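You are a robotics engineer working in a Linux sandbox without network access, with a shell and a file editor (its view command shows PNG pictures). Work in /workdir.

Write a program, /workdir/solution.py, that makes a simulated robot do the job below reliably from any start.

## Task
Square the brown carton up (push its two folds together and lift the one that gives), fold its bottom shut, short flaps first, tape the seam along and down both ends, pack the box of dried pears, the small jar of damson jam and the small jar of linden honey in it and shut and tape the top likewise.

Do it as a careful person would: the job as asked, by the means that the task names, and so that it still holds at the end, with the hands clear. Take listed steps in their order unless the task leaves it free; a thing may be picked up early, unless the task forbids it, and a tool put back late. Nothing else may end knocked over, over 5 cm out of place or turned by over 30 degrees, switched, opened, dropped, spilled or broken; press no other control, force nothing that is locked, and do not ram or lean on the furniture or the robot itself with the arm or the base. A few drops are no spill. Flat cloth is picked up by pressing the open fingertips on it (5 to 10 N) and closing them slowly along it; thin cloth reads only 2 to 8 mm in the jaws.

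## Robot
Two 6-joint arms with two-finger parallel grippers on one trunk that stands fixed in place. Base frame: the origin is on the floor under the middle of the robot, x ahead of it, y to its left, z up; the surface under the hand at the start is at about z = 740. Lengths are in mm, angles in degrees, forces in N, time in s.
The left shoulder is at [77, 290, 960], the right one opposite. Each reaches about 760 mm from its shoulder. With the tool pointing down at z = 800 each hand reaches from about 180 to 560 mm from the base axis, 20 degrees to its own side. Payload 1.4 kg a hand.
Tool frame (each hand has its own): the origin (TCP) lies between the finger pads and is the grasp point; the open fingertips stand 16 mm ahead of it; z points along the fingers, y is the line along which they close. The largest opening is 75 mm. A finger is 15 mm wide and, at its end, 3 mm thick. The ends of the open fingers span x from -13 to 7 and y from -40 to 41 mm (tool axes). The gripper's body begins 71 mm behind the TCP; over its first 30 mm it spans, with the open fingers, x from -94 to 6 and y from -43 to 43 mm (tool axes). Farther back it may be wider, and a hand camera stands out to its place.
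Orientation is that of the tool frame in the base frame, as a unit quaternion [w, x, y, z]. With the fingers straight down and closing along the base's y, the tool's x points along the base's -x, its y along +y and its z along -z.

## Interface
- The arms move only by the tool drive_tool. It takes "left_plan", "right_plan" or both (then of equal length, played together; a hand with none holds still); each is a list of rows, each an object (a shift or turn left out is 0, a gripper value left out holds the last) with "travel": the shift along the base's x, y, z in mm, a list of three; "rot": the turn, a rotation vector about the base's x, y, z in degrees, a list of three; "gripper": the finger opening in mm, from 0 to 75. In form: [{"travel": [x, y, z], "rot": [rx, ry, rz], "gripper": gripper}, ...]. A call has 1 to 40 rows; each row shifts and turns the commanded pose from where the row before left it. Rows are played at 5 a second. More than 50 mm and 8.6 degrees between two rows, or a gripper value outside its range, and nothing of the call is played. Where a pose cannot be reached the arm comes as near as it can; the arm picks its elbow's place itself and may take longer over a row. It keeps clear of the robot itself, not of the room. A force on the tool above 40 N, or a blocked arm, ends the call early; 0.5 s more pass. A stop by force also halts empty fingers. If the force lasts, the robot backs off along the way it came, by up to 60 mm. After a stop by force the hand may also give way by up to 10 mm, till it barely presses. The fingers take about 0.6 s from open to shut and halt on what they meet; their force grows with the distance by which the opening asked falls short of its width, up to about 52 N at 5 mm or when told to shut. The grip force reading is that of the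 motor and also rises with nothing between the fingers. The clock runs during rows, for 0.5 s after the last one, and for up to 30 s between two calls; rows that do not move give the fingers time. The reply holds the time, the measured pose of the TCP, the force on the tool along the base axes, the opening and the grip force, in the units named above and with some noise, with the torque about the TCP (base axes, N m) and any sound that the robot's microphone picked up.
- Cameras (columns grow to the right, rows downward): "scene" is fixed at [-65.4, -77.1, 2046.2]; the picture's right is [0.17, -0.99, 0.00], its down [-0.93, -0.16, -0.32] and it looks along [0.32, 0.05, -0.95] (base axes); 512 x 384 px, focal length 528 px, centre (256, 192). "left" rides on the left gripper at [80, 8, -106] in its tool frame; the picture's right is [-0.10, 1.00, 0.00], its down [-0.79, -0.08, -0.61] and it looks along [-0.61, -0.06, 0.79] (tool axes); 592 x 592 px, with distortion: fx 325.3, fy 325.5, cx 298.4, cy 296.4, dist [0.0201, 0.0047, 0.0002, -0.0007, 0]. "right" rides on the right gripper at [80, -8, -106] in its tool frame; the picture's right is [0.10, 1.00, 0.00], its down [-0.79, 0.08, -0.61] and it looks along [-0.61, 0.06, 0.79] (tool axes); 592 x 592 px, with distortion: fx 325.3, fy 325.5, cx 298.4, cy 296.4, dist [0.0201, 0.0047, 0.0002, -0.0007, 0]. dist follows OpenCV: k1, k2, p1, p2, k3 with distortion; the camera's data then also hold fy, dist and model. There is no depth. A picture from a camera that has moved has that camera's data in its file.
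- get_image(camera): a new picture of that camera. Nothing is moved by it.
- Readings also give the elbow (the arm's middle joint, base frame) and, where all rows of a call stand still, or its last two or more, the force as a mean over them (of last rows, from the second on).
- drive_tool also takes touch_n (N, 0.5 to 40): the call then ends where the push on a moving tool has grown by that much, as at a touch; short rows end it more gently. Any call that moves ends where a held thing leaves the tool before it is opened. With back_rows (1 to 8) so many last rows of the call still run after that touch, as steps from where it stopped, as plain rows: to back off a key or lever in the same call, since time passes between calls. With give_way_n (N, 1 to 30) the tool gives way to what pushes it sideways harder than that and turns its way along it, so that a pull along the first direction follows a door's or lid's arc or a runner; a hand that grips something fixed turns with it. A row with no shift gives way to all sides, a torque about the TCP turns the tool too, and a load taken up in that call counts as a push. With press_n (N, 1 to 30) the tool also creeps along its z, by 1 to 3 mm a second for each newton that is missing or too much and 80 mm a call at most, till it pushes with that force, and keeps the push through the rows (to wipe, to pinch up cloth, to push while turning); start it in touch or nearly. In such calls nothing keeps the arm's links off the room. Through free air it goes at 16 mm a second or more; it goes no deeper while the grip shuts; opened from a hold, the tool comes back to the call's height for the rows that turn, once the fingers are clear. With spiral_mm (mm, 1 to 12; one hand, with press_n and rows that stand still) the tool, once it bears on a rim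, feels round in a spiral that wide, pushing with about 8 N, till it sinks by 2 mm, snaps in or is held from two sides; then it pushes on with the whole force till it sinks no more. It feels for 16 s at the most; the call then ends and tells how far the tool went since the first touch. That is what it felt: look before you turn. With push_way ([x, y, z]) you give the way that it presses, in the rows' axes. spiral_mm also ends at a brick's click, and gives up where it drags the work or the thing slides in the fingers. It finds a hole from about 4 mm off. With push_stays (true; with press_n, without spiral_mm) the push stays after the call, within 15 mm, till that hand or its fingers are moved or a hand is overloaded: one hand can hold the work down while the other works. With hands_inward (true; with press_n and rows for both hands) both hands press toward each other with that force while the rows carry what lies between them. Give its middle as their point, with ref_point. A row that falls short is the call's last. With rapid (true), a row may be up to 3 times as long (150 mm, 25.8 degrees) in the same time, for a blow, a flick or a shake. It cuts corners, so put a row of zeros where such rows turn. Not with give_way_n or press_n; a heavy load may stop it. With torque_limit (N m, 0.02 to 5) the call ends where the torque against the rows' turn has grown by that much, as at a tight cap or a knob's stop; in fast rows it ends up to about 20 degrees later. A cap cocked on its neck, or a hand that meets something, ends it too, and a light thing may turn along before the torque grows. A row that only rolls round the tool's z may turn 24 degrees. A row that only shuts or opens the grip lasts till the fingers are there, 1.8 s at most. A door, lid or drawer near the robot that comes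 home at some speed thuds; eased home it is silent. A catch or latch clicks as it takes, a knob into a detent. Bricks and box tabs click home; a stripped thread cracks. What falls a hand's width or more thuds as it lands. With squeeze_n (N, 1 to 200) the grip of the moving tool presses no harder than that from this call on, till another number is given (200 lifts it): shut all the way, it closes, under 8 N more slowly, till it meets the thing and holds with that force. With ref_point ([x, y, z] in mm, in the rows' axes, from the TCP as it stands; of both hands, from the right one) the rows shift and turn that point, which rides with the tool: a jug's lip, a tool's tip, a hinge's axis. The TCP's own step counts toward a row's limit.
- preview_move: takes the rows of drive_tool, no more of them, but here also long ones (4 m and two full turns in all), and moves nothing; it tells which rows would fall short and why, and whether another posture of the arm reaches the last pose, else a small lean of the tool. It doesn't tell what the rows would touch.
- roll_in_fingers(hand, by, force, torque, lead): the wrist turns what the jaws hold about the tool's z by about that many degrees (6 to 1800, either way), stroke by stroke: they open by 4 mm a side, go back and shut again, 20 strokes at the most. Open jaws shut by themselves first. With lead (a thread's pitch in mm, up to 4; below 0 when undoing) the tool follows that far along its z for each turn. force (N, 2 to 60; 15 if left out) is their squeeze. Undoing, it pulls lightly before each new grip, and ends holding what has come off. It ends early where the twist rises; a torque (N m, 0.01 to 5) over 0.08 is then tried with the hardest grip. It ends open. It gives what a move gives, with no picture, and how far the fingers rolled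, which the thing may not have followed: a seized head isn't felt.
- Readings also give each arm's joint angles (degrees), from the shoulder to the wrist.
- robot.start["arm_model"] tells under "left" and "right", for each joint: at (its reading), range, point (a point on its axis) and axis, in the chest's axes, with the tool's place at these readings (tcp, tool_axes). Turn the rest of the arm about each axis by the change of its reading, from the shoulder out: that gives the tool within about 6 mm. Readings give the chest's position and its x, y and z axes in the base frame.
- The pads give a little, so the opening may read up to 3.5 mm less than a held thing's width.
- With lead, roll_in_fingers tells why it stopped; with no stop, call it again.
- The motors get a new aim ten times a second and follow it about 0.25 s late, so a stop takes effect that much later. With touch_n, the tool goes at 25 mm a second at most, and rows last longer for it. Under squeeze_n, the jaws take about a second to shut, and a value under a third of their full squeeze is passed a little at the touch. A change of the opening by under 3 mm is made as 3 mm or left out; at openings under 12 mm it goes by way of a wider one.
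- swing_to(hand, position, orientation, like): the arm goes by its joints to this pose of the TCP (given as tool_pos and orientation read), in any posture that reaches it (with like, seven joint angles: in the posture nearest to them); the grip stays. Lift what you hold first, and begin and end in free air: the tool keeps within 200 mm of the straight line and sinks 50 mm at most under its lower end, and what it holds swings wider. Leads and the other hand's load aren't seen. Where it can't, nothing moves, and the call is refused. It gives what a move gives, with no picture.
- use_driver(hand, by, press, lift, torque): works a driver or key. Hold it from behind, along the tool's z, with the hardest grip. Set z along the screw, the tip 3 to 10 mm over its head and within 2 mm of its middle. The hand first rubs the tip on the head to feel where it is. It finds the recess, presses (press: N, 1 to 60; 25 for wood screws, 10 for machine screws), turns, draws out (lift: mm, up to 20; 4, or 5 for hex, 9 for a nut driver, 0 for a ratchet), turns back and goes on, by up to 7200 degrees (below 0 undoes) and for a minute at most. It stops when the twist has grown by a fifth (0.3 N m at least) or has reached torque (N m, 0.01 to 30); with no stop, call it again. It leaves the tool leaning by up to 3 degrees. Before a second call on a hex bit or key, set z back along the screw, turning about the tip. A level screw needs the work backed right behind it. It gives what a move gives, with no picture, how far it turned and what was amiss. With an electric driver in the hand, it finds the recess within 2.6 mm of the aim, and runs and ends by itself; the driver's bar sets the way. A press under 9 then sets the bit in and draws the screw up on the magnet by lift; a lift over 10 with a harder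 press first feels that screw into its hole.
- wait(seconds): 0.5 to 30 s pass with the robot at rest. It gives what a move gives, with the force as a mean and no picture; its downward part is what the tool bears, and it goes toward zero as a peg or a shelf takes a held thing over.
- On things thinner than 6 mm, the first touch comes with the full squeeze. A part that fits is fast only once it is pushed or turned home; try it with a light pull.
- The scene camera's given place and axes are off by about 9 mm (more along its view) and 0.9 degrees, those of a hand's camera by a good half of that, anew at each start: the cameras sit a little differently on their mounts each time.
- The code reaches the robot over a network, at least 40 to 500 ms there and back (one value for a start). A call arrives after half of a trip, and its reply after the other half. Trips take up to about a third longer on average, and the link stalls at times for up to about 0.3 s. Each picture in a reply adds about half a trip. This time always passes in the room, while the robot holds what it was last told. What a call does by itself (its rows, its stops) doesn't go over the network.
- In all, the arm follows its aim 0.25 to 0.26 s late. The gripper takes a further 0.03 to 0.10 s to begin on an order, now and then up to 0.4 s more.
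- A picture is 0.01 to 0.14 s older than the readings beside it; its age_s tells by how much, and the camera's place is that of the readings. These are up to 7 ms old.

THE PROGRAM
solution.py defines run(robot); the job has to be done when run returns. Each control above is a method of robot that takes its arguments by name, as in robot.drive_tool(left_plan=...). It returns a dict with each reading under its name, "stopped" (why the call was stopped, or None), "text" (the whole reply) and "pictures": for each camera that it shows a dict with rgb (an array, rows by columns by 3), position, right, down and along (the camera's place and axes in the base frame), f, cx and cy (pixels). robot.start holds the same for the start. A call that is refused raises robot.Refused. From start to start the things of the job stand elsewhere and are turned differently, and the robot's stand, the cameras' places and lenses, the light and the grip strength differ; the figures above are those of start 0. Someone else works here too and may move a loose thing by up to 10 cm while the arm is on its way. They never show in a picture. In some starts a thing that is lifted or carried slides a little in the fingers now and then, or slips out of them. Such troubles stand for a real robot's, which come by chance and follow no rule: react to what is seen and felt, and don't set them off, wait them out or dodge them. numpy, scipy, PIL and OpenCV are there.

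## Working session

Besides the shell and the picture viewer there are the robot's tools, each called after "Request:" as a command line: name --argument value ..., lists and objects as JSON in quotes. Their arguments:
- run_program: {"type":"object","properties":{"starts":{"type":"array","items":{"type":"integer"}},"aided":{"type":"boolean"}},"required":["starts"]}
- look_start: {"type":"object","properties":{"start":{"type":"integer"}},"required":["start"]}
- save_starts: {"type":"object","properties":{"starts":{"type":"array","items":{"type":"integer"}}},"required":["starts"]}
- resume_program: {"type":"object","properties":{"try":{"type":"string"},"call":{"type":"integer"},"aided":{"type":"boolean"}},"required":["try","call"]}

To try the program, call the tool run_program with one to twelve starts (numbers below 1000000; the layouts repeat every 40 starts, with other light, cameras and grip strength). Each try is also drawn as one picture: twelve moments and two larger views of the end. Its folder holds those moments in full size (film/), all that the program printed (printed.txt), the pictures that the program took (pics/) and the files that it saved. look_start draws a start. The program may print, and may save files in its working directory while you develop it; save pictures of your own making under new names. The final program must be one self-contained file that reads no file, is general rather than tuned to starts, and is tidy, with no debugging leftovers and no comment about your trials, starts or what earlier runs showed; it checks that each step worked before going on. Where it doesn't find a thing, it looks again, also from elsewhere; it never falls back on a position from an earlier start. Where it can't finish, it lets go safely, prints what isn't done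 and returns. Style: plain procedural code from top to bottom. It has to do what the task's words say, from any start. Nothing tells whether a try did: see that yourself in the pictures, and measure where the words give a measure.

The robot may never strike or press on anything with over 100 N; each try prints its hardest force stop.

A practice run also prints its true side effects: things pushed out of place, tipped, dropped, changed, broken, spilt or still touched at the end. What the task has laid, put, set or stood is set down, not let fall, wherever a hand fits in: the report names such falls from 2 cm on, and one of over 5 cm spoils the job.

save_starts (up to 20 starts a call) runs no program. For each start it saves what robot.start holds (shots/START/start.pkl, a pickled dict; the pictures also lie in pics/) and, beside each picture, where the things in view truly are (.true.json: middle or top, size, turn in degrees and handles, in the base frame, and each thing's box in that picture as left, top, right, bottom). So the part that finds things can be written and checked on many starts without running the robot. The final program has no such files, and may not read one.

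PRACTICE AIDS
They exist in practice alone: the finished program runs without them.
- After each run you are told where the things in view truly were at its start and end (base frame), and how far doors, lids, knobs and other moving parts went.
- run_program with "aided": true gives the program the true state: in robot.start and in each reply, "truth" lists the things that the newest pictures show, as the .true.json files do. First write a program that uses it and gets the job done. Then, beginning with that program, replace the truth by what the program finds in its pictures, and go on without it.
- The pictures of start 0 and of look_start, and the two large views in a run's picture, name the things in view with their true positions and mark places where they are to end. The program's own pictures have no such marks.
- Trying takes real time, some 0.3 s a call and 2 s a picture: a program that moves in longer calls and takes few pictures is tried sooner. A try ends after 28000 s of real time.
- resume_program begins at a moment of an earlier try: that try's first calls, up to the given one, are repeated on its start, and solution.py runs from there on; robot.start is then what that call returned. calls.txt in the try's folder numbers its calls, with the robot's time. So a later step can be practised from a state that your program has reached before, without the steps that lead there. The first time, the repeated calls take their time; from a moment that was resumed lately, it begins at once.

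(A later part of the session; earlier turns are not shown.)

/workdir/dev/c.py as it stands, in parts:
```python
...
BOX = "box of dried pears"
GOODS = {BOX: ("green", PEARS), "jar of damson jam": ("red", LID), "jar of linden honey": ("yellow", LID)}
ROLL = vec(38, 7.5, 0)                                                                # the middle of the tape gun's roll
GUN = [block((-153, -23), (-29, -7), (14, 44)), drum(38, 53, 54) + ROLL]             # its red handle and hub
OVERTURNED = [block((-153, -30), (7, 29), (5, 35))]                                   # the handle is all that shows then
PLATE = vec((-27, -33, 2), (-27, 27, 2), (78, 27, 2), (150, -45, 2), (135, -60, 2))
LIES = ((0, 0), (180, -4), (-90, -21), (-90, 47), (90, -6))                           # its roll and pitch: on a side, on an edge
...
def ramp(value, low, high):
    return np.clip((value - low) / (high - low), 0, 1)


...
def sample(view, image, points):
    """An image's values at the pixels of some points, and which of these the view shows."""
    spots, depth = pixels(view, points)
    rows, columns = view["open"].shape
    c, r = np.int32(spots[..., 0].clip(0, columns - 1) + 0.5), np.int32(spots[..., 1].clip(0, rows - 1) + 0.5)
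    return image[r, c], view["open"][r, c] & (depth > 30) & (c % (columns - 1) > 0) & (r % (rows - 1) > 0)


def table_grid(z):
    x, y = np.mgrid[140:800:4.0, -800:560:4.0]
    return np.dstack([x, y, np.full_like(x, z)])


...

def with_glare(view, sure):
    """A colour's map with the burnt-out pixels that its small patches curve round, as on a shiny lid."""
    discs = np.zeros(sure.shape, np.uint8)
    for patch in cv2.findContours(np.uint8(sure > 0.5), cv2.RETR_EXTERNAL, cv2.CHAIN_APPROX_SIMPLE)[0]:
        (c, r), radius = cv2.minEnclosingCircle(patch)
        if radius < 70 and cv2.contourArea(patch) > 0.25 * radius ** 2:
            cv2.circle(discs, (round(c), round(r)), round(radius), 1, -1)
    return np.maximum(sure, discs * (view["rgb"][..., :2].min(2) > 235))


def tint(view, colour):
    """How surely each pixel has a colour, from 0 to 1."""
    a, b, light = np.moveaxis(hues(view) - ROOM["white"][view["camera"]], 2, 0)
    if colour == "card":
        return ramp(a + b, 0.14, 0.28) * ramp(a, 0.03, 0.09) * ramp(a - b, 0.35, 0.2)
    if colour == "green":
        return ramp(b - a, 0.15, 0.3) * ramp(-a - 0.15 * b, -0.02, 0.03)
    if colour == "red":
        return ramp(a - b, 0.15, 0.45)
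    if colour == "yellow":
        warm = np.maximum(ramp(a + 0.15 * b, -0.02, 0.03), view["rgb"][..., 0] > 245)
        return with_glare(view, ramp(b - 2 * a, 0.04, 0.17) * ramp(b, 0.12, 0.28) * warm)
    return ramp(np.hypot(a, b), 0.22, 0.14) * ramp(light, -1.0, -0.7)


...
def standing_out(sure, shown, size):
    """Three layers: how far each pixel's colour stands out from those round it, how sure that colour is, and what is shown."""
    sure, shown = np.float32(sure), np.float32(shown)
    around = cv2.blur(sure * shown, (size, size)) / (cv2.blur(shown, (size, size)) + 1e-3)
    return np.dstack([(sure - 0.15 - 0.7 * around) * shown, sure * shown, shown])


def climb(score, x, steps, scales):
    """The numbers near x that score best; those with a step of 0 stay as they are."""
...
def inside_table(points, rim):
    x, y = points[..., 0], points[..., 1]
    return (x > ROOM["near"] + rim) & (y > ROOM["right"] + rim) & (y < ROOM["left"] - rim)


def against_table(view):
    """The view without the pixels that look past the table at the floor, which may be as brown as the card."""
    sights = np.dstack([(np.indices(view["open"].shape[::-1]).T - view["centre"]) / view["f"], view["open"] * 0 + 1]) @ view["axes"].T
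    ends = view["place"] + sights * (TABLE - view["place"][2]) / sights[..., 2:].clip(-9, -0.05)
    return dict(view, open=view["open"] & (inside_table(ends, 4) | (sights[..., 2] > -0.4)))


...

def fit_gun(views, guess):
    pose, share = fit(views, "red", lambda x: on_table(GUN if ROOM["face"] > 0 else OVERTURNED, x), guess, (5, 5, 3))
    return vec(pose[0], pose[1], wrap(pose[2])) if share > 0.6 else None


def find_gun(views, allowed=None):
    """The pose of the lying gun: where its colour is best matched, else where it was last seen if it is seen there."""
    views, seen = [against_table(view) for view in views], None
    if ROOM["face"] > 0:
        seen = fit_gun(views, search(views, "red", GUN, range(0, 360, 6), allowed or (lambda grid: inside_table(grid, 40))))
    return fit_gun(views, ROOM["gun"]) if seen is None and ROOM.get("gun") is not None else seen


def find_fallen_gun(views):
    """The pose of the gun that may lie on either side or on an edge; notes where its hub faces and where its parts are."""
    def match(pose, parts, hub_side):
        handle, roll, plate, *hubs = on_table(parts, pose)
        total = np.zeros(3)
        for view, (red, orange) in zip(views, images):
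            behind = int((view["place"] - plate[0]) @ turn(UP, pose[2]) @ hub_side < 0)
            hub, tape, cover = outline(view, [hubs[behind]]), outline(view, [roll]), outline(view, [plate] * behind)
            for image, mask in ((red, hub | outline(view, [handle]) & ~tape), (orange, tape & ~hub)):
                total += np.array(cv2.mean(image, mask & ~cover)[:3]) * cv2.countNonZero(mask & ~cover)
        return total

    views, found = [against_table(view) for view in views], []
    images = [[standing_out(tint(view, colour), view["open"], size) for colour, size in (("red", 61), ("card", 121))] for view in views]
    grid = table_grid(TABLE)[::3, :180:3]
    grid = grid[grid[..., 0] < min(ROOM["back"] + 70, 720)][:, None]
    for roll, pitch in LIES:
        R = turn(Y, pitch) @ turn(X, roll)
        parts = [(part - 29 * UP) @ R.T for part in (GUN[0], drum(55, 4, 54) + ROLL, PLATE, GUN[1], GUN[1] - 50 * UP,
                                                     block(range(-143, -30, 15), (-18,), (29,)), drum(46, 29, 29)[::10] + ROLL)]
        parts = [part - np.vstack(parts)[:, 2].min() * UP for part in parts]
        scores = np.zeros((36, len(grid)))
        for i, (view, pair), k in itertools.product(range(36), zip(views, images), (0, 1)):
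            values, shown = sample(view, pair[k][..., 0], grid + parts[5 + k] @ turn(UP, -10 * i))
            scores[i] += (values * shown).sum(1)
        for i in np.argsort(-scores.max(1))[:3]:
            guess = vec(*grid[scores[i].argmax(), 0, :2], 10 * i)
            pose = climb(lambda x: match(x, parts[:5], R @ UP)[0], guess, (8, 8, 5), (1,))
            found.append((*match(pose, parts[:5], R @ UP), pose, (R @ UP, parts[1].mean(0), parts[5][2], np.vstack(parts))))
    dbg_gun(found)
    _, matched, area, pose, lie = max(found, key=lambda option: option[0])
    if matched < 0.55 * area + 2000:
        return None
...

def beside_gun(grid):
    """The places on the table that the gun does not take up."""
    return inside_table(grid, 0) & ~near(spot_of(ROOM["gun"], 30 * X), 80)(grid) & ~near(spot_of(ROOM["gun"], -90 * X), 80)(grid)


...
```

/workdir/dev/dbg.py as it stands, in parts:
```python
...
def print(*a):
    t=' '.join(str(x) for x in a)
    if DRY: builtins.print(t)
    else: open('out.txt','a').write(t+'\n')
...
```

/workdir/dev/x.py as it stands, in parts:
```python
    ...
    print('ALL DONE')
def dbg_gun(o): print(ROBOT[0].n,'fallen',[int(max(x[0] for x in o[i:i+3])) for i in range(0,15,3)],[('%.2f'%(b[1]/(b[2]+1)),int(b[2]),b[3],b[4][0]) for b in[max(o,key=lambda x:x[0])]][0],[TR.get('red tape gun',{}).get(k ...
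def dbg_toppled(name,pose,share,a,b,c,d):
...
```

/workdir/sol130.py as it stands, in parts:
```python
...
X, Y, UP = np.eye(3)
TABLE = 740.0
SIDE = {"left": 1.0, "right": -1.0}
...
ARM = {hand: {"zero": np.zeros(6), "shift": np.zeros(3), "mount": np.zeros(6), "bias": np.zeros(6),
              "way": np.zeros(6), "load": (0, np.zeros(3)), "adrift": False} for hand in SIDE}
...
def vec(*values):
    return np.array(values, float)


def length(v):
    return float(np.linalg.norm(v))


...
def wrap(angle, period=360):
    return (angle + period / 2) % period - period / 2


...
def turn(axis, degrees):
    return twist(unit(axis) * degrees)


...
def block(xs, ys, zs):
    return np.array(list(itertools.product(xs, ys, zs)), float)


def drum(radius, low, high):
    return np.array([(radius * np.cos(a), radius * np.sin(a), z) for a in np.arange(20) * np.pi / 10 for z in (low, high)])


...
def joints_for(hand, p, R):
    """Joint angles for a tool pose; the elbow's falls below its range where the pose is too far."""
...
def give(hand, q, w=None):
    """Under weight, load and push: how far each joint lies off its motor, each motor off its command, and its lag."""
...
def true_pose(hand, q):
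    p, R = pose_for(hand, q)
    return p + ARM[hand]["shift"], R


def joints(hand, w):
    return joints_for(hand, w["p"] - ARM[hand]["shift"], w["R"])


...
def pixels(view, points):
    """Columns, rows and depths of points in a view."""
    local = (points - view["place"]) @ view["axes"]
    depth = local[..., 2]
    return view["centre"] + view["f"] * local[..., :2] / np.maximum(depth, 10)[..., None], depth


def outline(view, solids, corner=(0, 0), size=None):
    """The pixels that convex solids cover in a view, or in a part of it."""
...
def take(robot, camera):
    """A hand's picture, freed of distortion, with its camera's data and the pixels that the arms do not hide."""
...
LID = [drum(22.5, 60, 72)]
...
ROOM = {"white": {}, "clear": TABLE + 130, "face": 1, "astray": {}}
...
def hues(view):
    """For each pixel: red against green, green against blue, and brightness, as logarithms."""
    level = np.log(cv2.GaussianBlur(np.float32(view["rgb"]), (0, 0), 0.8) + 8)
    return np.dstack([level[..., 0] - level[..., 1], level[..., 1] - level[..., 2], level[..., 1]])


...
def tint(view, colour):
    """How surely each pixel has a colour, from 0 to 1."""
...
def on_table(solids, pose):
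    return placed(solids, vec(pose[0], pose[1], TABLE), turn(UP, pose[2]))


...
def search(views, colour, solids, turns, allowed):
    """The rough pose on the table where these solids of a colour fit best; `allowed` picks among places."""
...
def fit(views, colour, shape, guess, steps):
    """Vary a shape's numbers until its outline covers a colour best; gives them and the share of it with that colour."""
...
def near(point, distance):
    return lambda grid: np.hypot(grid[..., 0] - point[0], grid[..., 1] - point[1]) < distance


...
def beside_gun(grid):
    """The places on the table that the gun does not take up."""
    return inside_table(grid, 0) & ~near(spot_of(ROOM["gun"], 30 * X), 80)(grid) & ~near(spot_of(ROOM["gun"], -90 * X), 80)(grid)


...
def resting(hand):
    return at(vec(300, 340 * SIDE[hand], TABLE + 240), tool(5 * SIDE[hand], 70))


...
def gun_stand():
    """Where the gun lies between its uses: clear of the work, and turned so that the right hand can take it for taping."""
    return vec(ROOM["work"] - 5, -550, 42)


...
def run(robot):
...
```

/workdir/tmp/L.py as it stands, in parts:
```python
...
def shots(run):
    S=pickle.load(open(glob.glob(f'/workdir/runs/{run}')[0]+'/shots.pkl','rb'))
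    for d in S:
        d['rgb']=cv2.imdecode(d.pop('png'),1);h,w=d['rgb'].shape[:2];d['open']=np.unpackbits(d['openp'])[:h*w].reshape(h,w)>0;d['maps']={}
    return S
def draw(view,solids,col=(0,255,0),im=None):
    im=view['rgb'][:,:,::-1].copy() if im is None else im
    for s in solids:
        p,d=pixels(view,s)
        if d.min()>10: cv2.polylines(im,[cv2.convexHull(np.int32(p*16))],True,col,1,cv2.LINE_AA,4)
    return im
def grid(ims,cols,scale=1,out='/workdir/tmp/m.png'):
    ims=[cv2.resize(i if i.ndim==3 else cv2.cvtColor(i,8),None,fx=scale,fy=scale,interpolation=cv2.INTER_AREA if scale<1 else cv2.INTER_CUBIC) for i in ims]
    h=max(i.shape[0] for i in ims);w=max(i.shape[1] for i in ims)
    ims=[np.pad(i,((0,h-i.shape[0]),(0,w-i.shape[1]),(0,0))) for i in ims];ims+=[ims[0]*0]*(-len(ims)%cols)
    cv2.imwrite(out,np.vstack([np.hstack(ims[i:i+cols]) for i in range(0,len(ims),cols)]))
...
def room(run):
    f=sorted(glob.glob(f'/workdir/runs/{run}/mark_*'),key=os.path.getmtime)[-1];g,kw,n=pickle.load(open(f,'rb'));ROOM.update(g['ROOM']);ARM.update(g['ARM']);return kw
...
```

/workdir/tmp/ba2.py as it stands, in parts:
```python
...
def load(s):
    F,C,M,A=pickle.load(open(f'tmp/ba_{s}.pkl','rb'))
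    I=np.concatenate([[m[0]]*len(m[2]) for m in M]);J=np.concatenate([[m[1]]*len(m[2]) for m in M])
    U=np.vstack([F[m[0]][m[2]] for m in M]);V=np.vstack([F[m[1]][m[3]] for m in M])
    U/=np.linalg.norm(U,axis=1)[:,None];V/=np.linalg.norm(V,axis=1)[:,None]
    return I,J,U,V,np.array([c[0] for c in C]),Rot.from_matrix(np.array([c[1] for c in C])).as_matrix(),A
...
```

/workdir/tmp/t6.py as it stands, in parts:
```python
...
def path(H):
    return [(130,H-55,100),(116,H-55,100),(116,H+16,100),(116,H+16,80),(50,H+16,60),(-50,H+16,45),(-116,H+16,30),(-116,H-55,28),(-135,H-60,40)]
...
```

```bash
cd /workdir; cat >> tmp/L.py <<'E'
def loaded(run,name,gap=75):
    """a view from a clean run's picture; needs room() first"""
    f=glob.glob(f'/workdir/runs/{run}/pics/{name}*.png')[0];P=json.load(open(f[:-4]+'.json'));cam='left' if 'left' in os.path.basename(f) else 'right';s=SIDE[cam]
    P['rgb']=cv2.imread(f)[:,:,::-1]
    A=Rotation.from_matrix(np.column_stack([P[k] for k in("right","down","along")])).as_matrix()
    M=Rotation.from_matrix(np.column_stack([(-0.10*s,1,0),(-0.79,-0.08*s,-0.61),(-0.61,-0.06*s,0.79)])).as_matrix()
    R=A@M.T;p=vec(*P['position'])-R@vec(80,8*s,-106);q=joints_for(cam,p,R)
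    o='left' if cam=='right' else 'right';w=resting(o);ARM[o].update(q=joints(o,w),p=w['p'],R=w['R'],gap=75)
    a=ARM[cam];a['motors']=q;a['q']=q+give(cam,q)[0];a['p'],a['R']=true_pose(cam,a['q']);a['gap']=gap
    class Rb:
        def get_image(s,camera): return {'pictures':{camera:P}}
    return take(Rb(),cam)
for _n in('dbg_fit','dbg_gun','dbg_toppled','dbg'): globals().setdefault(_n,lambda *a:None)
E
cat > tmp/u1.py <<'E'
from L import *
room('131_start333');print({k:v for k,v in ROOM.items() if k!='views'})
ROOM['gun']=gun_stand();N='jar of damson jam';ims=[]
for n in('495_l','528_l','531_l','534_l'):
    v=loaded('130_start333',n);t=tint(v,'red')
    for al in(near((427,393),130),None):
        g=search([v],'red',LID,(0,),lambda grid: beside_gun(grid)&(al(grid) if al else True));p,sh=fit([v],'red',lambda x:on_table(LID,x),g,(5,5,0));print(n,g,p,round(sh,2))
    ims+=[draw(v,on_table(LID,p)),np.uint8(t*255)]
    c=np.int32(pixels(v,vec(427,393,812))[0]);print(c,v['rgb'][c[1],c[0]],(hues(v)-ROOM['white']['left'])[c[1],c[0]]*100)
grid(ims,4,0.7)
E
cd tmp; python3 u1.py
```

```text
{'white': {'right': array([0. , 0.1, 5.4], dtype=float32), 'left': array([0.1, 0.1, 5.4], dtype=float32)}, 'clear': 870.0, 'face': 1, 'astray': {}, 'near': np.float64(292.0), 'left': np.float64(464.0), 'right': np.float64(-796.0), 'back': np.float64(644.5898528816396), 'gun': array([ 570.5, -493.2,    6.3]), 'flat': array([ 479.3, -149.5,   -3.3]), 'box of dried pears': array([608.5, 228.5, 127.1]), 'jar of damson jam': array([383.4,  85.2,   0. ]), 'jar of linden honey': array([527.4, 112.5,   0. ]), 'home': array([ 570.5, -493.2,    6.3]), 'work': 415}
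495_l [324. 404.   0.] [324.3 402.9   0. ] 0.99
495_l [324. 404.   0.] [324.3 402.9   0. ] 0.99
[296 269] [153 172 115] [-17.9  26.1 -20.1]
528_l [536. 324.   0.] [536. 324.   0.] 0.0
528_l [300.  68.   0.] [300.  68.   0.] 0.0
[247 347] [251 219 212] [ 7.1 -8.6  2.8]
531_l [436. 292.   0.] [436. 292.   0.] 0.0
531_l [ 524. -780.    0.] [ 524. -780.    0.] 0.0
[277 310] [255 255 255] [ -6.5 -11.5  18. ]
534_l [496. 300.   0.] [496. 300.   0.] 0.0
534_l [ 600. -624.    0.] [ 612.  -643.8    0. ] 0.69
[460 228] [255 240 235] [-0.9 -9.2 12.3]
```

View /workdir/tmp/m.png

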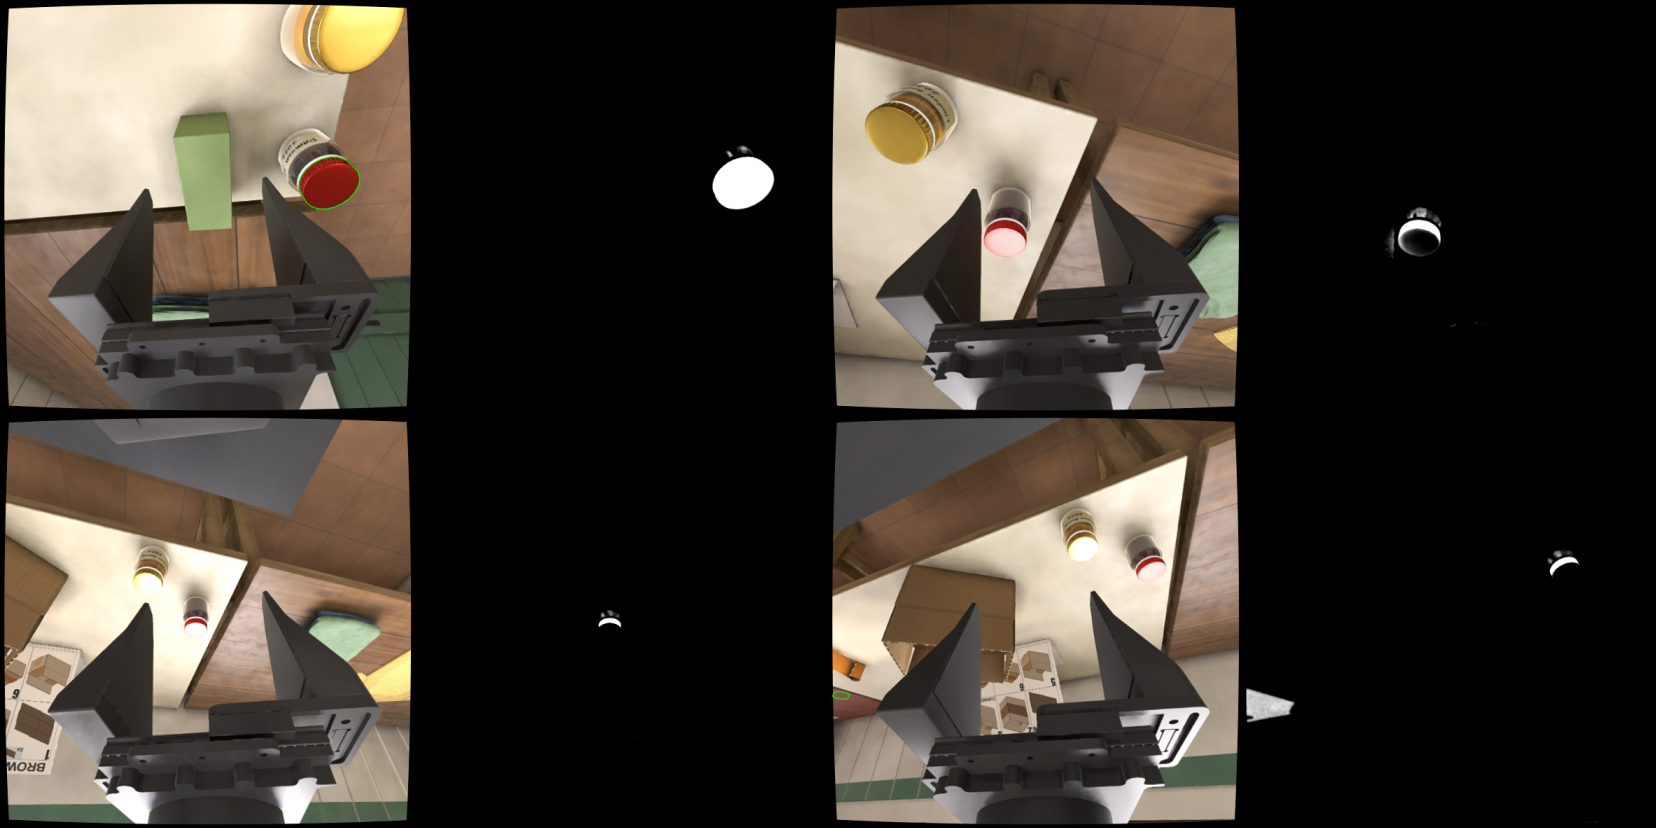

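```bash
cd /workdir; python3 - <<'E'
import re
c=open('dev/c.py').read()
c=c.replace('''"jar of damson jam": ("red", LID)''','''"jar of damson jam": ("shiny red", LID)''')
c=c.replace('''def with_glare(view, sure):
    """A colour's map with the burnt-out pixels that its small patches curve round, as on a shiny lid."""''','''def with_glare(sure, burnt):
    """A colour's map with the burnt-out pixels that its small patches curve round, as on a shiny lid."""''')
c=c.replace('''    return np.maximum(sure, discs * (view["rgb"][..., :2].min(2) > 235))''','''    return np.maximum(sure, discs * burnt)''')
c=c.replace('''        return ramp(a - b, 0.15, 0.45)
''','''        return ramp(a - b, 0.15, 0.45)
    if colour == "shiny red":
        return with_glare(tint(view, "red"), (view["rgb"][..., 0] > 225) & (a - b > 0.04) | (view["rgb"].min(2) > 235))
''')
c=c.replace('''        return with_glare(view, ramp(b - 2 * a, 0.04, 0.17) * ramp(b, 0.12, 0.28) * warm)''','''        return with_glare(ramp(b - 2 * a, 0.04, 0.17) * ramp(b, 0.12, 0.28) * warm, view["rgb"][..., :2].min(2) > 235)''')
open('dev/c.py','w').write(c)
E
sed -i "s/'red'/'shiny red'/g" tmp/u1.py; cd tmp; python3 u1.py | tail -12; ls -la ../runs/*/shots.pkl | awk '$5>20000000{print $5,$9}' | tail -40 | tr '\n' ' '
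```

```text
495_l [324. 404.   0.] [324.4 402.9   0. ] 0.99
495_l [324. 404.   0.] [324.4 402.9   0. ] 0.99
[296 269] [153 172 115] [-17.9  26.1 -20.1]
528_l [424. 396.   0.] [426.  396.5   0. ] 0.98
528_l [424. 396.   0.] [426.  396.5   0. ] 0.98
[247 347] [251 219 212] [ 7.1 -8.6  2.8]
531_l [416. 392.   0.] [420.6 393.3   0. ] 0.85
531_l [416. 392.   0.] [420.6 393.3   0. ] 0.85
[277 310] [255 255 255] [ -6.5 -11.5  18. ]
534_l [424. 396.   0.] [422.4 394.6   0. ] 0.93
534_l [424. 396.   0.] [422.4 394.6   0. ] 0.93
[460 228] [255 240 235] [-0.9 -9.2 12.3]
24282664 ../runs/076_start0/shots.pkl 29837931 ../runs/076_start11/shots.pkl 27168631 ../runs/076_start25/shots.pkl 22640463 ../runs/076_start36/shots.pkl 23069432 ../runs/076_start8/shots.pkl 28671205 ../runs/077_start36/shots.pkl 38020366 ../runs/079_start16/shots.pkl 34092265 ../runs/080_start2/shots.pkl 27414220 ../runs/080_start3/shots.pkl 30491999 ../runs/080_start44/shots.pkl 29163029 ../runs/080_start6/shots.pkl 31490233 ../runs/080_start81/shots.pkl 28579932 ../runs/089_start16/shots.pkl 40880881 ../runs/089_start2/shots.pkl 36508062 ../runs/098_start15/shots.pkl 21942472 ../runs/102_start204/shots.pkl 25027145 ../runs/102_start211/shots.pkl 30979175 ../runs/103_start236/shots.pkl 21435310 ../runs/104_start204/shots.pkl 
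```

View /workdir/tmp/m.png

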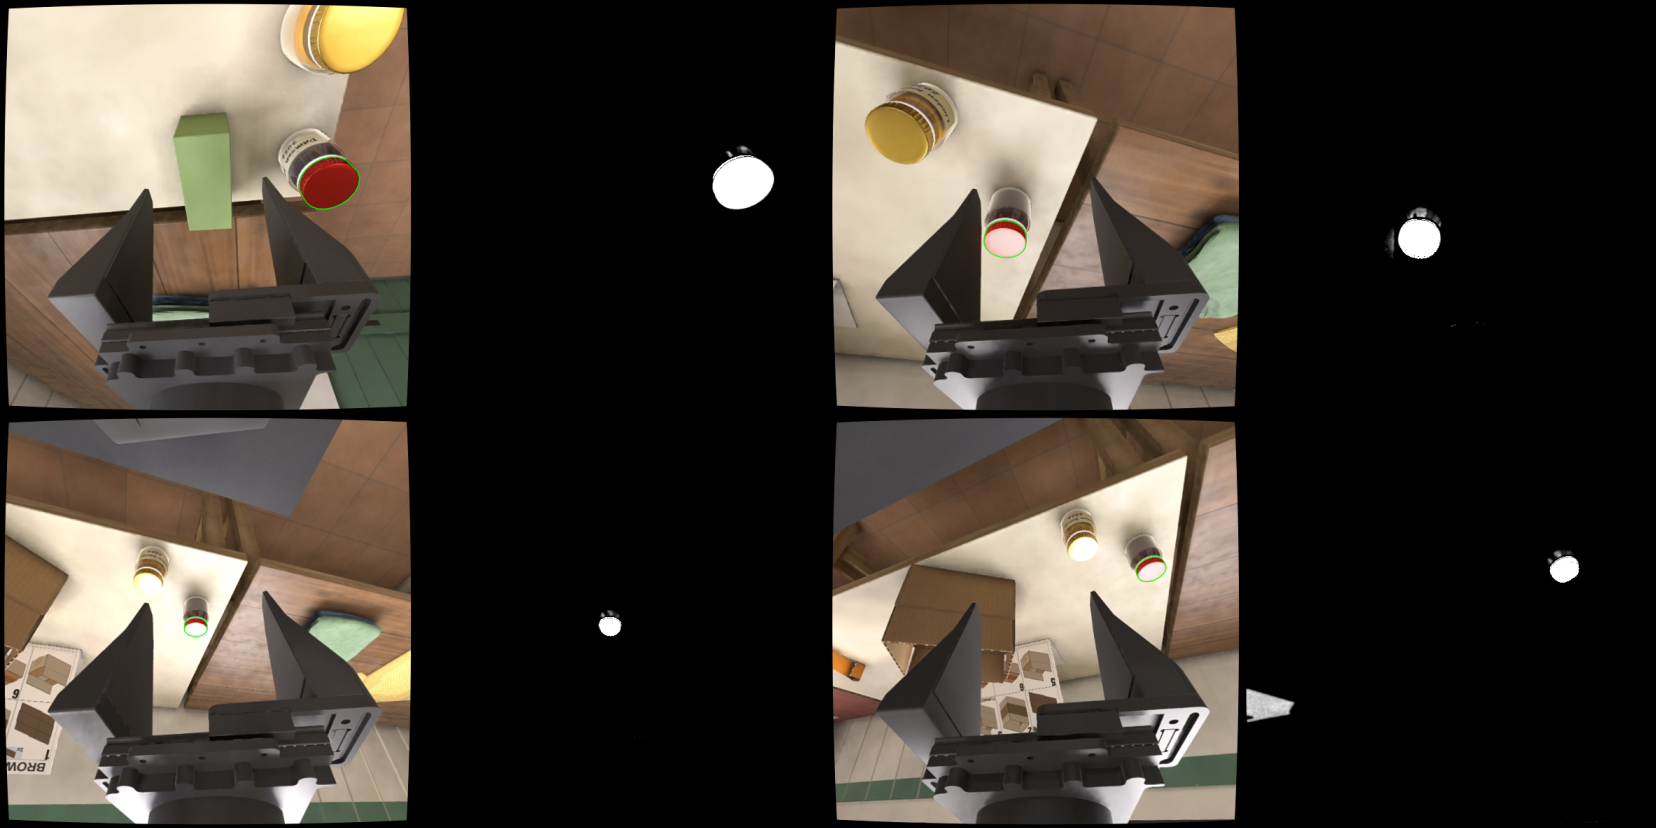

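```bash
cd /workdir/tmp; cat > u2.py <<'E'
from L import *
from multiprocessing import Pool
N='jar of damson jam'
def one(run):
    out=[]
    try:
        S=shots(run);room(run)
    except Exception as e: return []
    for v in S[16:]:
        t=v['truth'].get('small '+N)
        if not t or t.get('old') or 'pick' not in v['by'] or v['camera']!='left' or abs(t['centre'][2]-776)>3: continue
        r=[]
        for col in('red','shiny red'):
            g=search([v],col,LID,(0,),near(t['centre'],130));p,sh=fit([v],col,lambda x:on_table(LID,x),g,(5,5,0));r+=[p[:2],sh]
        out.append((run,v['n'],round(length(r[0]-t['centre'][:2]),1),round(r[1],2),round(length(r[2]-t['centre'][:2]),1),round(r[3],2),round(length(r[0]-r[2]),1)))
    return out
runs=[f.split('/')[-2] for f in sorted(glob.glob('/workdir/runs/*/shots.pkl')) if os.path.getsize(f)>12e6 and int(f.split('/')[-2][:3])>=70]
with Pool(6) as P: R=sum(P.map(one,runs),[])
print(len(runs),len(R))
for r in R:
    if r[-1]>1 and (r[3]>0.42 or r[5]>0.42): print(r)
E
nproc; time python3 u2.py
```

```text
2
25 54
('076_start11', 46, 4.3, np.float64(0.76), 0.6, np.float64(0.79), 3.7)
('102_start204', 51, 7.1, np.float64(0.89), 9.6, np.float64(0.88), 2.6)
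('102_start204', 72, 7.5, np.float64(0.91), 10.5, np.float64(0.9), 3.0)
('102_start204', 75, 9.7, np.float64(0.86), 13.0, np.float64(0.87), 3.5)
('104_start204', 49, 6.8, np.float64(0.46), 10.4, np.float64(0.55), 3.6)
('104_start204', 66, 6.0, np.float64(0.93), 7.7, np.float64(0.93), 1.8)
real	0m8.236s
user	0m13.276s
sys	0m1.327s
```

```bash
cd /workdir/tmp; cat > u3.py <<'E'
from L import *
ims=[]
for run,ns in(('102_start204',(51,72,75)),('104_start204',(49,))):
    S=shots(run);room(run)
    for v in S:
        if v['n'] in ns:
            t=v['truth']['small jar of damson jam'];c=np.int32(pixels(v,vec(*t['centre'])+30*UP)[0]);cr=lambda im:im[max(0,c[1]-90):c[1]+90,max(0,c[0]-90):c[0]+90]
            ims+=[cr(v['rgb'][:,:,::-1]),cr(np.uint8(255*tint(v,'red'))),cr(np.uint8(255*tint(v,'shiny red')))]
grid(ims,6,1.3)
E
python3 u3.py
```

```text
(no output)
```

View /workdir/tmp/m.png

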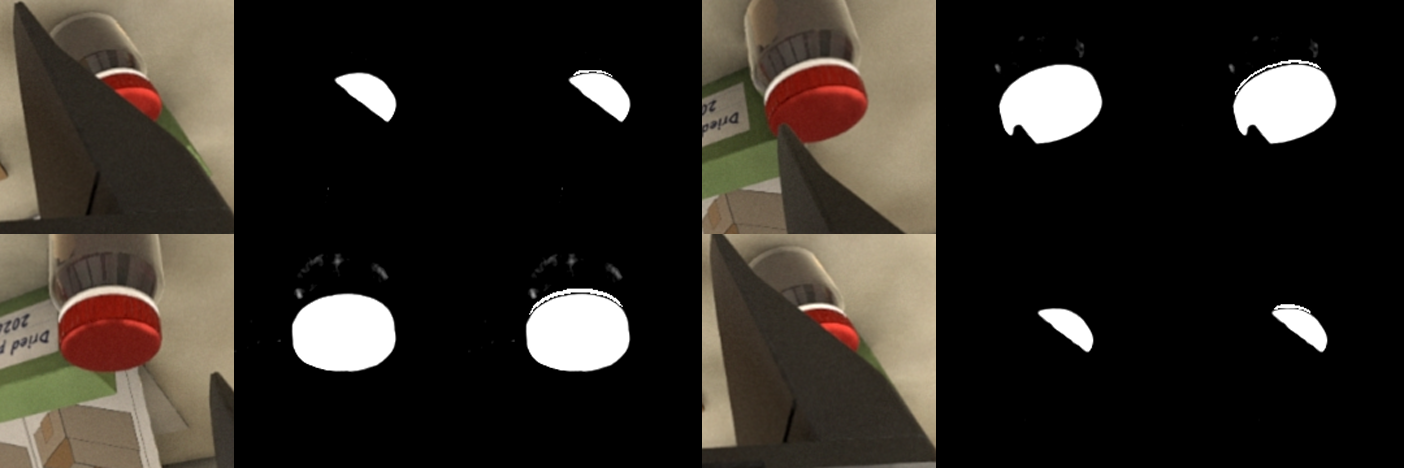

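```bash
cd /workdir; python3 - <<'E'
c=open('dev/c.py').read()
old=c[c.index('    if colour == "shiny red":'):c.index('    if colour == "yellow":')]
c=c.replace(old,'''    if colour == "shiny red":
        pale = (view["rgb"][..., 0] > 225) & (a - b > 0.04) | (view["rgb"].min(2) > 235)
        return with_glare(tint(view, "red"), cv2.morphologyEx(np.uint8(pale), cv2.MORPH_OPEN, np.ones((7, 7))))
''')
old=c[c.index('def fit_gun('):c.index('def beside_gun(')]
new='''def find_gun(views, allowed=None):
    """The pose of the lying gun: where its colour is best matched, else where it was last seen if it is seen there."""
    if ROOM["face"] <= 0:
        return find_fallen_gun(views, LIES[1:2], near(ROOM["gun"], 130))
    views = [against_table(view) for view in views]
    for guess in search(views, "red", GUN, range(0, 360, 6), allowed or (lambda grid: inside_table(grid, 40))), ROOM.get("gun"):
        if guess is not None:
            pose, share = fit(views, "red", lambda x: on_table(GUN, x), guess, (5, 5, 3))
            if share > 0.6:
                return vec(pose[0], pose[1], wrap(pose[2]))
    return None


def find_fallen_gun(views, lies=LIES, allowed=None):
    """The pose of the gun that may lie on either side or on an edge; notes where its hub faces and where its parts are."""
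    def match(pose, parts, hub_side):
        handle, roll, plate, *hubs = on_table(parts, pose)
        total = np.zeros(3)
        for view, (red, orange) in zip(views, images):
            behind = int((view["place"] - plate[0]) @ turn(UP, pose[2]) @ hub_side < 0)
            hub, tape, cover = outline(view, [hubs[behind]]), outline(view, [roll]), outline(view, [plate] * behind)
            for image, mask in ((red, hub | outline(view, [handle]) & ~tape), (orange, tape & ~hub)):
                total += np.array(cv2.mean(image, mask & ~cover)[:3]) * cv2.countNonZero(mask & ~cover)
        return total

    views, found = [against_table(view) for view in views], []
    images = [[standing_out(tint(view, colour), view["open"], size) for colour, size in (("red", 61), ("card", 121))] for view in views]
    grid = table_grid(TABLE)[::3, :180:3]
    grid = grid[allowed(grid) if allowed else grid[..., 0] < min(ROOM["back"] + 70, 720)][:, None]
    for roll, pitch in lies:
        R = turn(Y, pitch) @ turn(X, roll)
        parts = [(part - 29 * UP) @ R.T for part in (GUN[0], drum(55, 4, 54) + ROLL, PLATE, GUN[1], GUN[1] - 50 * UP,
                                                     block(range(-143, -30, 15), (-18,), (29,)), drum(46, 29, 29)[::10] + ROLL)]
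        parts = [part - np.vstack(parts)[:, 2].min() * UP for part in parts]
        scores = np.zeros((36, len(grid)))
        for i, (view, pair), k in itertools.product(range(36), zip(views, images), (0, 1)):
            values, shown = sample(view, pair[k][..., 0], grid + parts[5 + k] @ turn(UP, -10 * i))
            scores[i] += (values * shown).sum(1)
        for guess in [vec(*grid[scores[i].argmax(), 0, :2], 10 * i) for i in np.argsort(-scores.max(1))[:3]] + [ROOM["gun"]] * bool(allowed):
            pose = climb(lambda x: match(x, parts[:5], R @ UP)[0], guess, (8, 8, 5), (1,))
            found.append((*match(pose, parts[:5], R @ UP), pose, (R @ UP, parts[1].mean(0), parts[5][2], np.vstack(parts))))
    dbg_gun(found)
    _, matched, area, pose, lie = max(found, key=lambda option: option[0])
    if matched < 0.55 * area + 400 * len(views):
        return None
    ROOM.update(lie=lie, face=round(lie[0][2]))
    return vec(*pose[:2], wrap(pose[2]))


'''
c=c.replace(old,new)
c=c.replace('''OVERTURNED = [block((-153, -30), (7, 29), (5, 35))]                                   # the handle is all that shows then
''','')
open('dev/c.py','w').write(c)
E
sed -i 's/for i in range(0,15,3)/for i in range(0,len(o),3)/' dev/x.py
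cd tmp; python3 u2.py; python3 u1.py | tail -9; grep -n "find_gun\|fit_gun\|OVERTURNED" ../dev/[a-h].py
cat > u4.py <<'E'
from L import *
def dbg_gun(o): print('   ',[(int(b[0]),'%.2f'%(b[1]/(b[2]+1)),int(b[2]),b[3]) for b in o])
ims=[]
for s,ns,tr_ in((326,('853','849','871'),(507,-516,152)),(329,('971','995','967','990'),(519,-513,160))):
    room('131_start%d'%s)
    for n in ns:
        v=loaded('130_start%d'%s,n);ROOM['face']=-1;ROOM['gun']=vec(*tr_)+(6,-8,4);t=time.time();p=find_gun([v]);print(s,n,p,tr_,round(time.time()-t,1))
        if p is not None: ims.append(draw(v,on_table([ROOM['lie'][3][a:b] for a,b in((0,8),(8,48),(48,53))],p)))
grid(ims,4,0.7)
E
python3 u4.py
```

```text
25 54
528_l [424. 396.   0.] [425.3 396.1   0. ] 0.97
528_l [424. 396.   0.] [425.3 396.1   0. ] 0.97
[247 347] [251 219 212] [ 7.1 -8.6  2.8]
531_l [416. 392.   0.] [422.8 393.9   0. ] 0.8
531_l [416. 392.   0.] [422.8 393.9   0. ] 0.8
[277 310] [255 255 255] [ -6.5 -11.5  18. ]
534_l [424. 396.   0.] [423.8 394.9   0. ] 0.92
534_l [424. 396.   0.] [423.8 394.9   0. ] 0.92
[460 228] [255 240 235] [-0.9 -9.2 12.3]
../dev/c.py:206:def find_gun(views, allowed=None):
../dev/d.py:152:    ROOM["gun"], ROOM["flat"] = find_gun(views), find_flat(views)
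../dev/d.py:189:    seen = None if ROOM["astray"].get("gun") else find_gun(look(robot, spot_of(ROOM["gun"]), 380, 55, ("right",)))
../dev/d.py:249:            seen = find_gun(views, close) if name == "gun" else find_good(views, name, close)
326 853 [ 504.8 -517.4  152.9] (507, -516, 152) 0.2
326 849 [ 502.1 -515.3  153.4] (507, -516, 152) 0.2
326 871 [ 501.4 -515.4  154.2] (507, -516, 152) 0.2
329 971 [ 514.5 -513.8  162.1] (519, -513, 160) 0.2
329 995 [ 513.9 -516.1  161.4] (519, -513, 160) 0.2
329 967 [ 519.9 -510.7  160.3] (519, -513, 160) 0.2
329 990 [ 520.  -509.1  161.1] (519, -513, 160) 0.2
```

View /workdir/tmp/m.png

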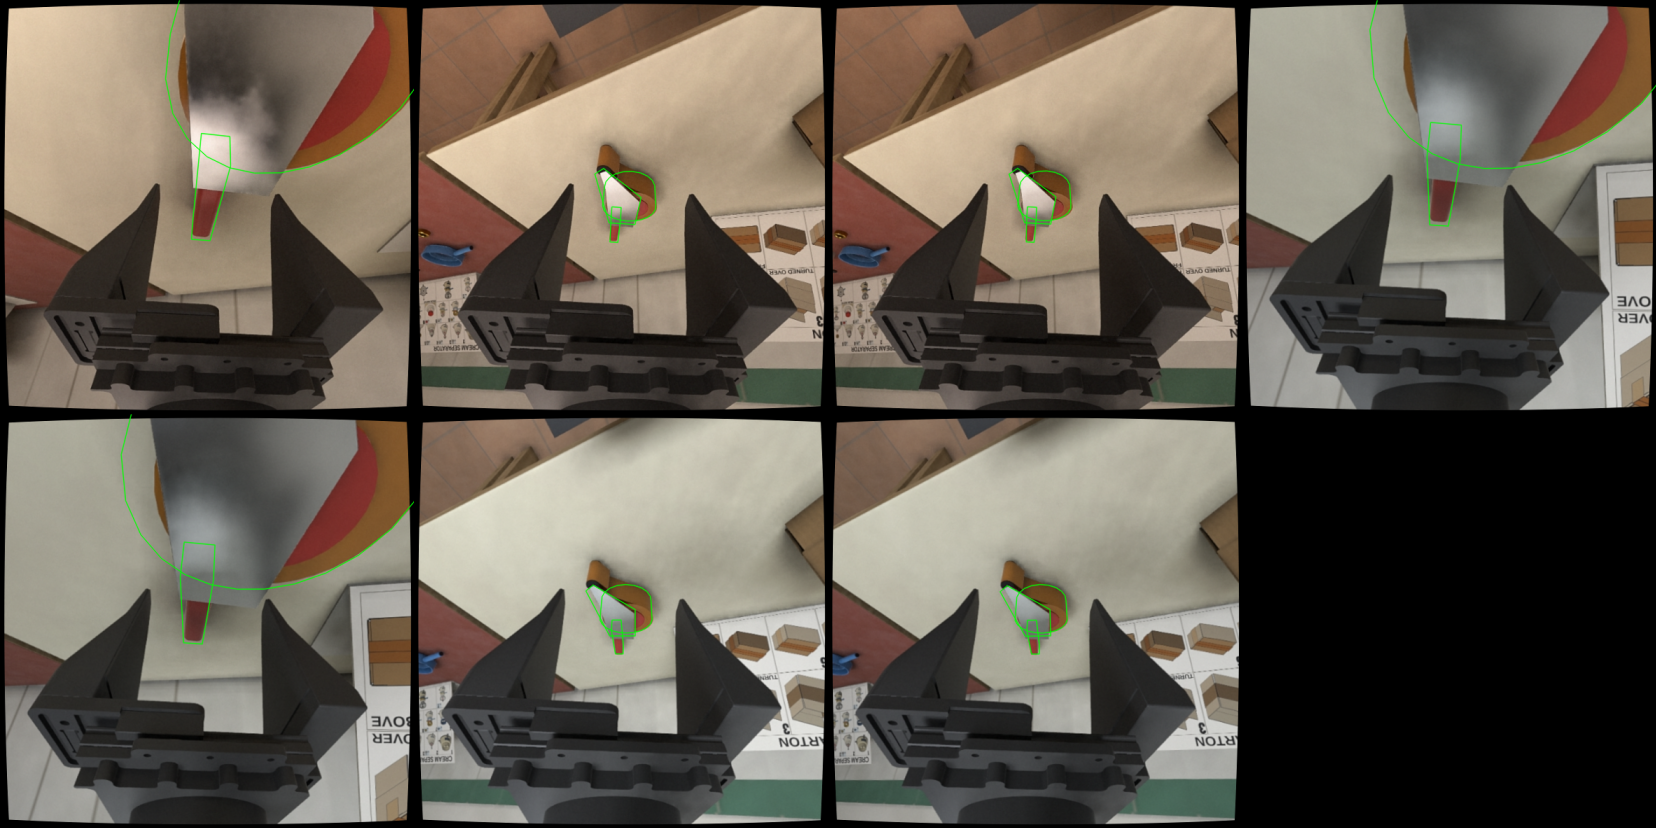

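```bash
cd /workdir/tmp; cat > u5.py <<'E'
from L import *
import L
from multiprocessing import Pool
OVERTURNED = [block((-153, -30), (7, 29), (5, 35))]
def one(run):
    out=[]
    try:
        S=shots(run);RM=pickle.load(open(f'/workdir/runs/{run}/rooms.pkl','rb'))
    except Exception as e: return []
    for v in S:
        t=v['truth'].get('red tape gun');r=RM.get(v['n'])
        if not t or not r or t.get('old') or v['camera']!='right' or r.get('face',1)>=0 or not('pick' in v['by'][-2:] or 'seek_gun' in v['by'] and not r['astray'].get('gun')): continue
        ROOM.update(r);tr_=vec(*t['centre'][:2],t['yaw']);e=lambda p:None if p is None else vec(*(turn(UP,-tr_[2])@(p-tr_))[:2],wrap(p[2]-tr_[2])).round()
        p0,sh=fit([against_table(v)],'red',lambda x:on_table(OVERTURNED,x),ROOM['gun'],(5,5,3));g=ROOM['gun']
        out.append('%s %d %s guess %s old %s %.2f new %s'%(run,v['n'],v['by'][-2:],e(g),e(p0),sh,e(find_gun([v]))))
    return out
runs=[f.split('/')[-2] for f in sorted(glob.glob('/workdir/runs/*/rooms.pkl')) if 'fallen' in open(f[:-9]+'out.txt').read()]
print(runs)
with Pool(2) as P: print('\n'.join(sum(P.map(one,runs),[])))
E
time python3 u5.py
```

```text
['090_start6', '091_start6', '092_start6', '097_start6', '098_start2', '098_start23', '099_start23', '100_start28', '100_start32', '100_start38', '113_start261', '114_start261', '115_start261']multiprocessing.pool.RemoteTraceback: 
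"""
Traceback (most recent call last):
  File "/workdir/tmp/u5.py", line 12, in one
    if not t or not r or t.get('old') or v['camera']!='right' or r.get('face',1)>=0 or not('pick' in v['by'][-2:] or 'seek_gun' in v['by'] and not r['astray'].get('gun')): continue
                                                                                                                                                   ~^^^^^^^^^^
KeyError: 'astray'
"""

The above exception was the direct cause of the following exception:

Traceback (most recent call last):
  File "/workdir/tmp/u5.py", line 19, in <module>
    with Pool(2) as P: print('\n'.join(sum(P.map(one,runs),[])))
                                           ~~~~~^^^^^^^^^^
KeyError: 'astray'

real	0m1.401s
user	0m2.045s
sys	0m0.180s
```

```bash
cd /workdir/tmp; sed -i "s/ or 'seek_gun' in v\['by'\] and not r\['astray'\].get('gun')//" u5.py; time python3 u5.py
```

```text
['090_start6', '091_start6', '092_start6', '097_start6', '098_start2', '098_start23', '099_start23', '100_start28', '100_start32', '100_start38', '113_start261', '114_start261', '115_start261']
090_start6 495 ['move_gun', 'pick'] guess [ 38. -29. 109.] old [ 121. -109.  160.] 0.00 new [ 20. -29.  79.]
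090_start6 511 ['move_gun', 'pick'] guess [ 36. -30. 104.] old [ 119. -109.  155.] 0.00 new [ 20. -33.  82.]
real	0m1.485s
user	0m2.332s
sys	0m0.176s
```

```bash
cd /workdir/tmp; cat > u5.py <<'E'
from L import *
from multiprocessing import Pool
OVERTURNED = [block((-153, -30), (7, 29), (5, 35))]
def one(run):
    out=[]
    try:
        S=pickle.load(open(f'/workdir/runs/{run}/shots.pkl','rb'))
        if not any(v['truth'].get('red tape gun',{}).get('centre',[0,0,0])[2]==767 and 'pick' in v['by'] for v in S): return []
        S=shots(run);s=run.split('_')[1];room([f for f in sorted(glob.glob('/workdir/runs/*_%s/mark_*'%s))][-1].split('/')[-2])
    except Exception as e: return []
    for v in S:
        t=v['truth'].get('red tape gun')
        if not t or t.get('old') or v['camera']!='right' or t['centre'][2]!=767 or 'pick' not in v['by'][-2:]: continue
        tr_=vec(*t['centre'][:2],t['yaw']);ROOM.update(face=-1,gun=tr_+(5,-6,4));e=lambda p:None if p is None else vec(*(turn(UP,-tr_[2])@(p-tr_))[:2],wrap(p[2]-tr_[2])).round()
        p0,sh=fit([against_table(v)],'red',lambda x:on_table(OVERTURNED,x),ROOM['gun'],(5,5,3));g=ROOM['gun']
        out.append('%s %d %s %s old %s %.2f new %s'%(run,v['n'],v['by'][-2:],tr_,e(p0),sh,e(find_gun([v]))))
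    return out
runs=[f.split('/')[-2] for f in sorted(glob.glob('/workdir/runs/*/shots.pkl')) if int(f.split('/')[-2][:3])>=76]
with Pool(2) as P: print('\n'.join(sum(P.map(one,runs),[])))
E
time python3 u5.py
```

```text
086_start2 127 ['move_gun', 'pick'] [ 403. -509.   41.] old [10.  0. -0.] 0.97 new [6. 1. 0.]
086_start2 137 ['move_gun', 'pick'] [ 399. -505.   37.] old [8. 2. 1.] 0.91 new [6. 3. 1.]
086_start2 148 ['move_gun', 'pick'] [ 396. -499.   37.] old [7. 2. 1.] 0.94 new [5. 3. 1.]
086_start2 171 ['move_gun', 'pick'] [ 385. -485.   30.] old [7. 3. 0.] 0.95 new [ 6.  3. -0.]
086_start2 176 ['move_gun', 'pick'] [ 384. -485.   29.] old [7. 2. 1.] 0.96 new [5. 3. 1.]
087_start2 127 ['move_gun', 'pick'] [ 403. -509.   41.] old [ 8.  1. -0.] 0.96 new [9. 2. 0.]
087_start2 143 ['move_gun', 'pick'] [ 397. -463.   40.] old [7. 0. 0.] 0.95 new [6. 2. 1.]
087_start2 159 ['move_gun', 'pick'] [ 397. -464.   40.] old [ 7. -0.  0.] 0.95 new [6. 2. 1.]
087_start2 175 ['move_gun', 'pick'] [ 397. -464.   40.] old [8. 1. 0.] 0.95 new [8. 3. 1.]
087_start2 191 ['move_gun', 'pick'] [ 397. -466.   41.] old [ 7.  1. -0.] 0.95 new [6. 2. 0.]
087_start2 210 ['move_gun', 'pick'] [ 394. -466.   40.] old [6. 0. 0.] 0.95 new [6. 2. 1.]
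087_start2 225 ['move_gun', 'pick'] [ 397. -465.   40.] old [ 7.  1. -0.] 0.95 new [6. 3. 1.]
087_start2 242 ['move_gun', 'pick'] [ 398. -464.   40.] old [ 7. -0. -0.] 0.95 new [6. 1. 0.]
087_start2 260 ['move_gun', 'pick'] [ 399. -465.   40.] old [8. 1. 0.] 0.95 new [7. 2. 1.]
088_start2 128 ['move_gun', 'pick'] [ 403. -509.   41.] old [ 8.  1. -0.] 0.96 new [9. 2. 0.]
089_start16 348 ['raise_gun', 'pick'] [ 520. -597.  135.] old [-68.   7.  -1.] 0.76 new [ 2. -4.  2.]
real	0m6.204s
user	0m5.981s
sys	0m0.401s
```

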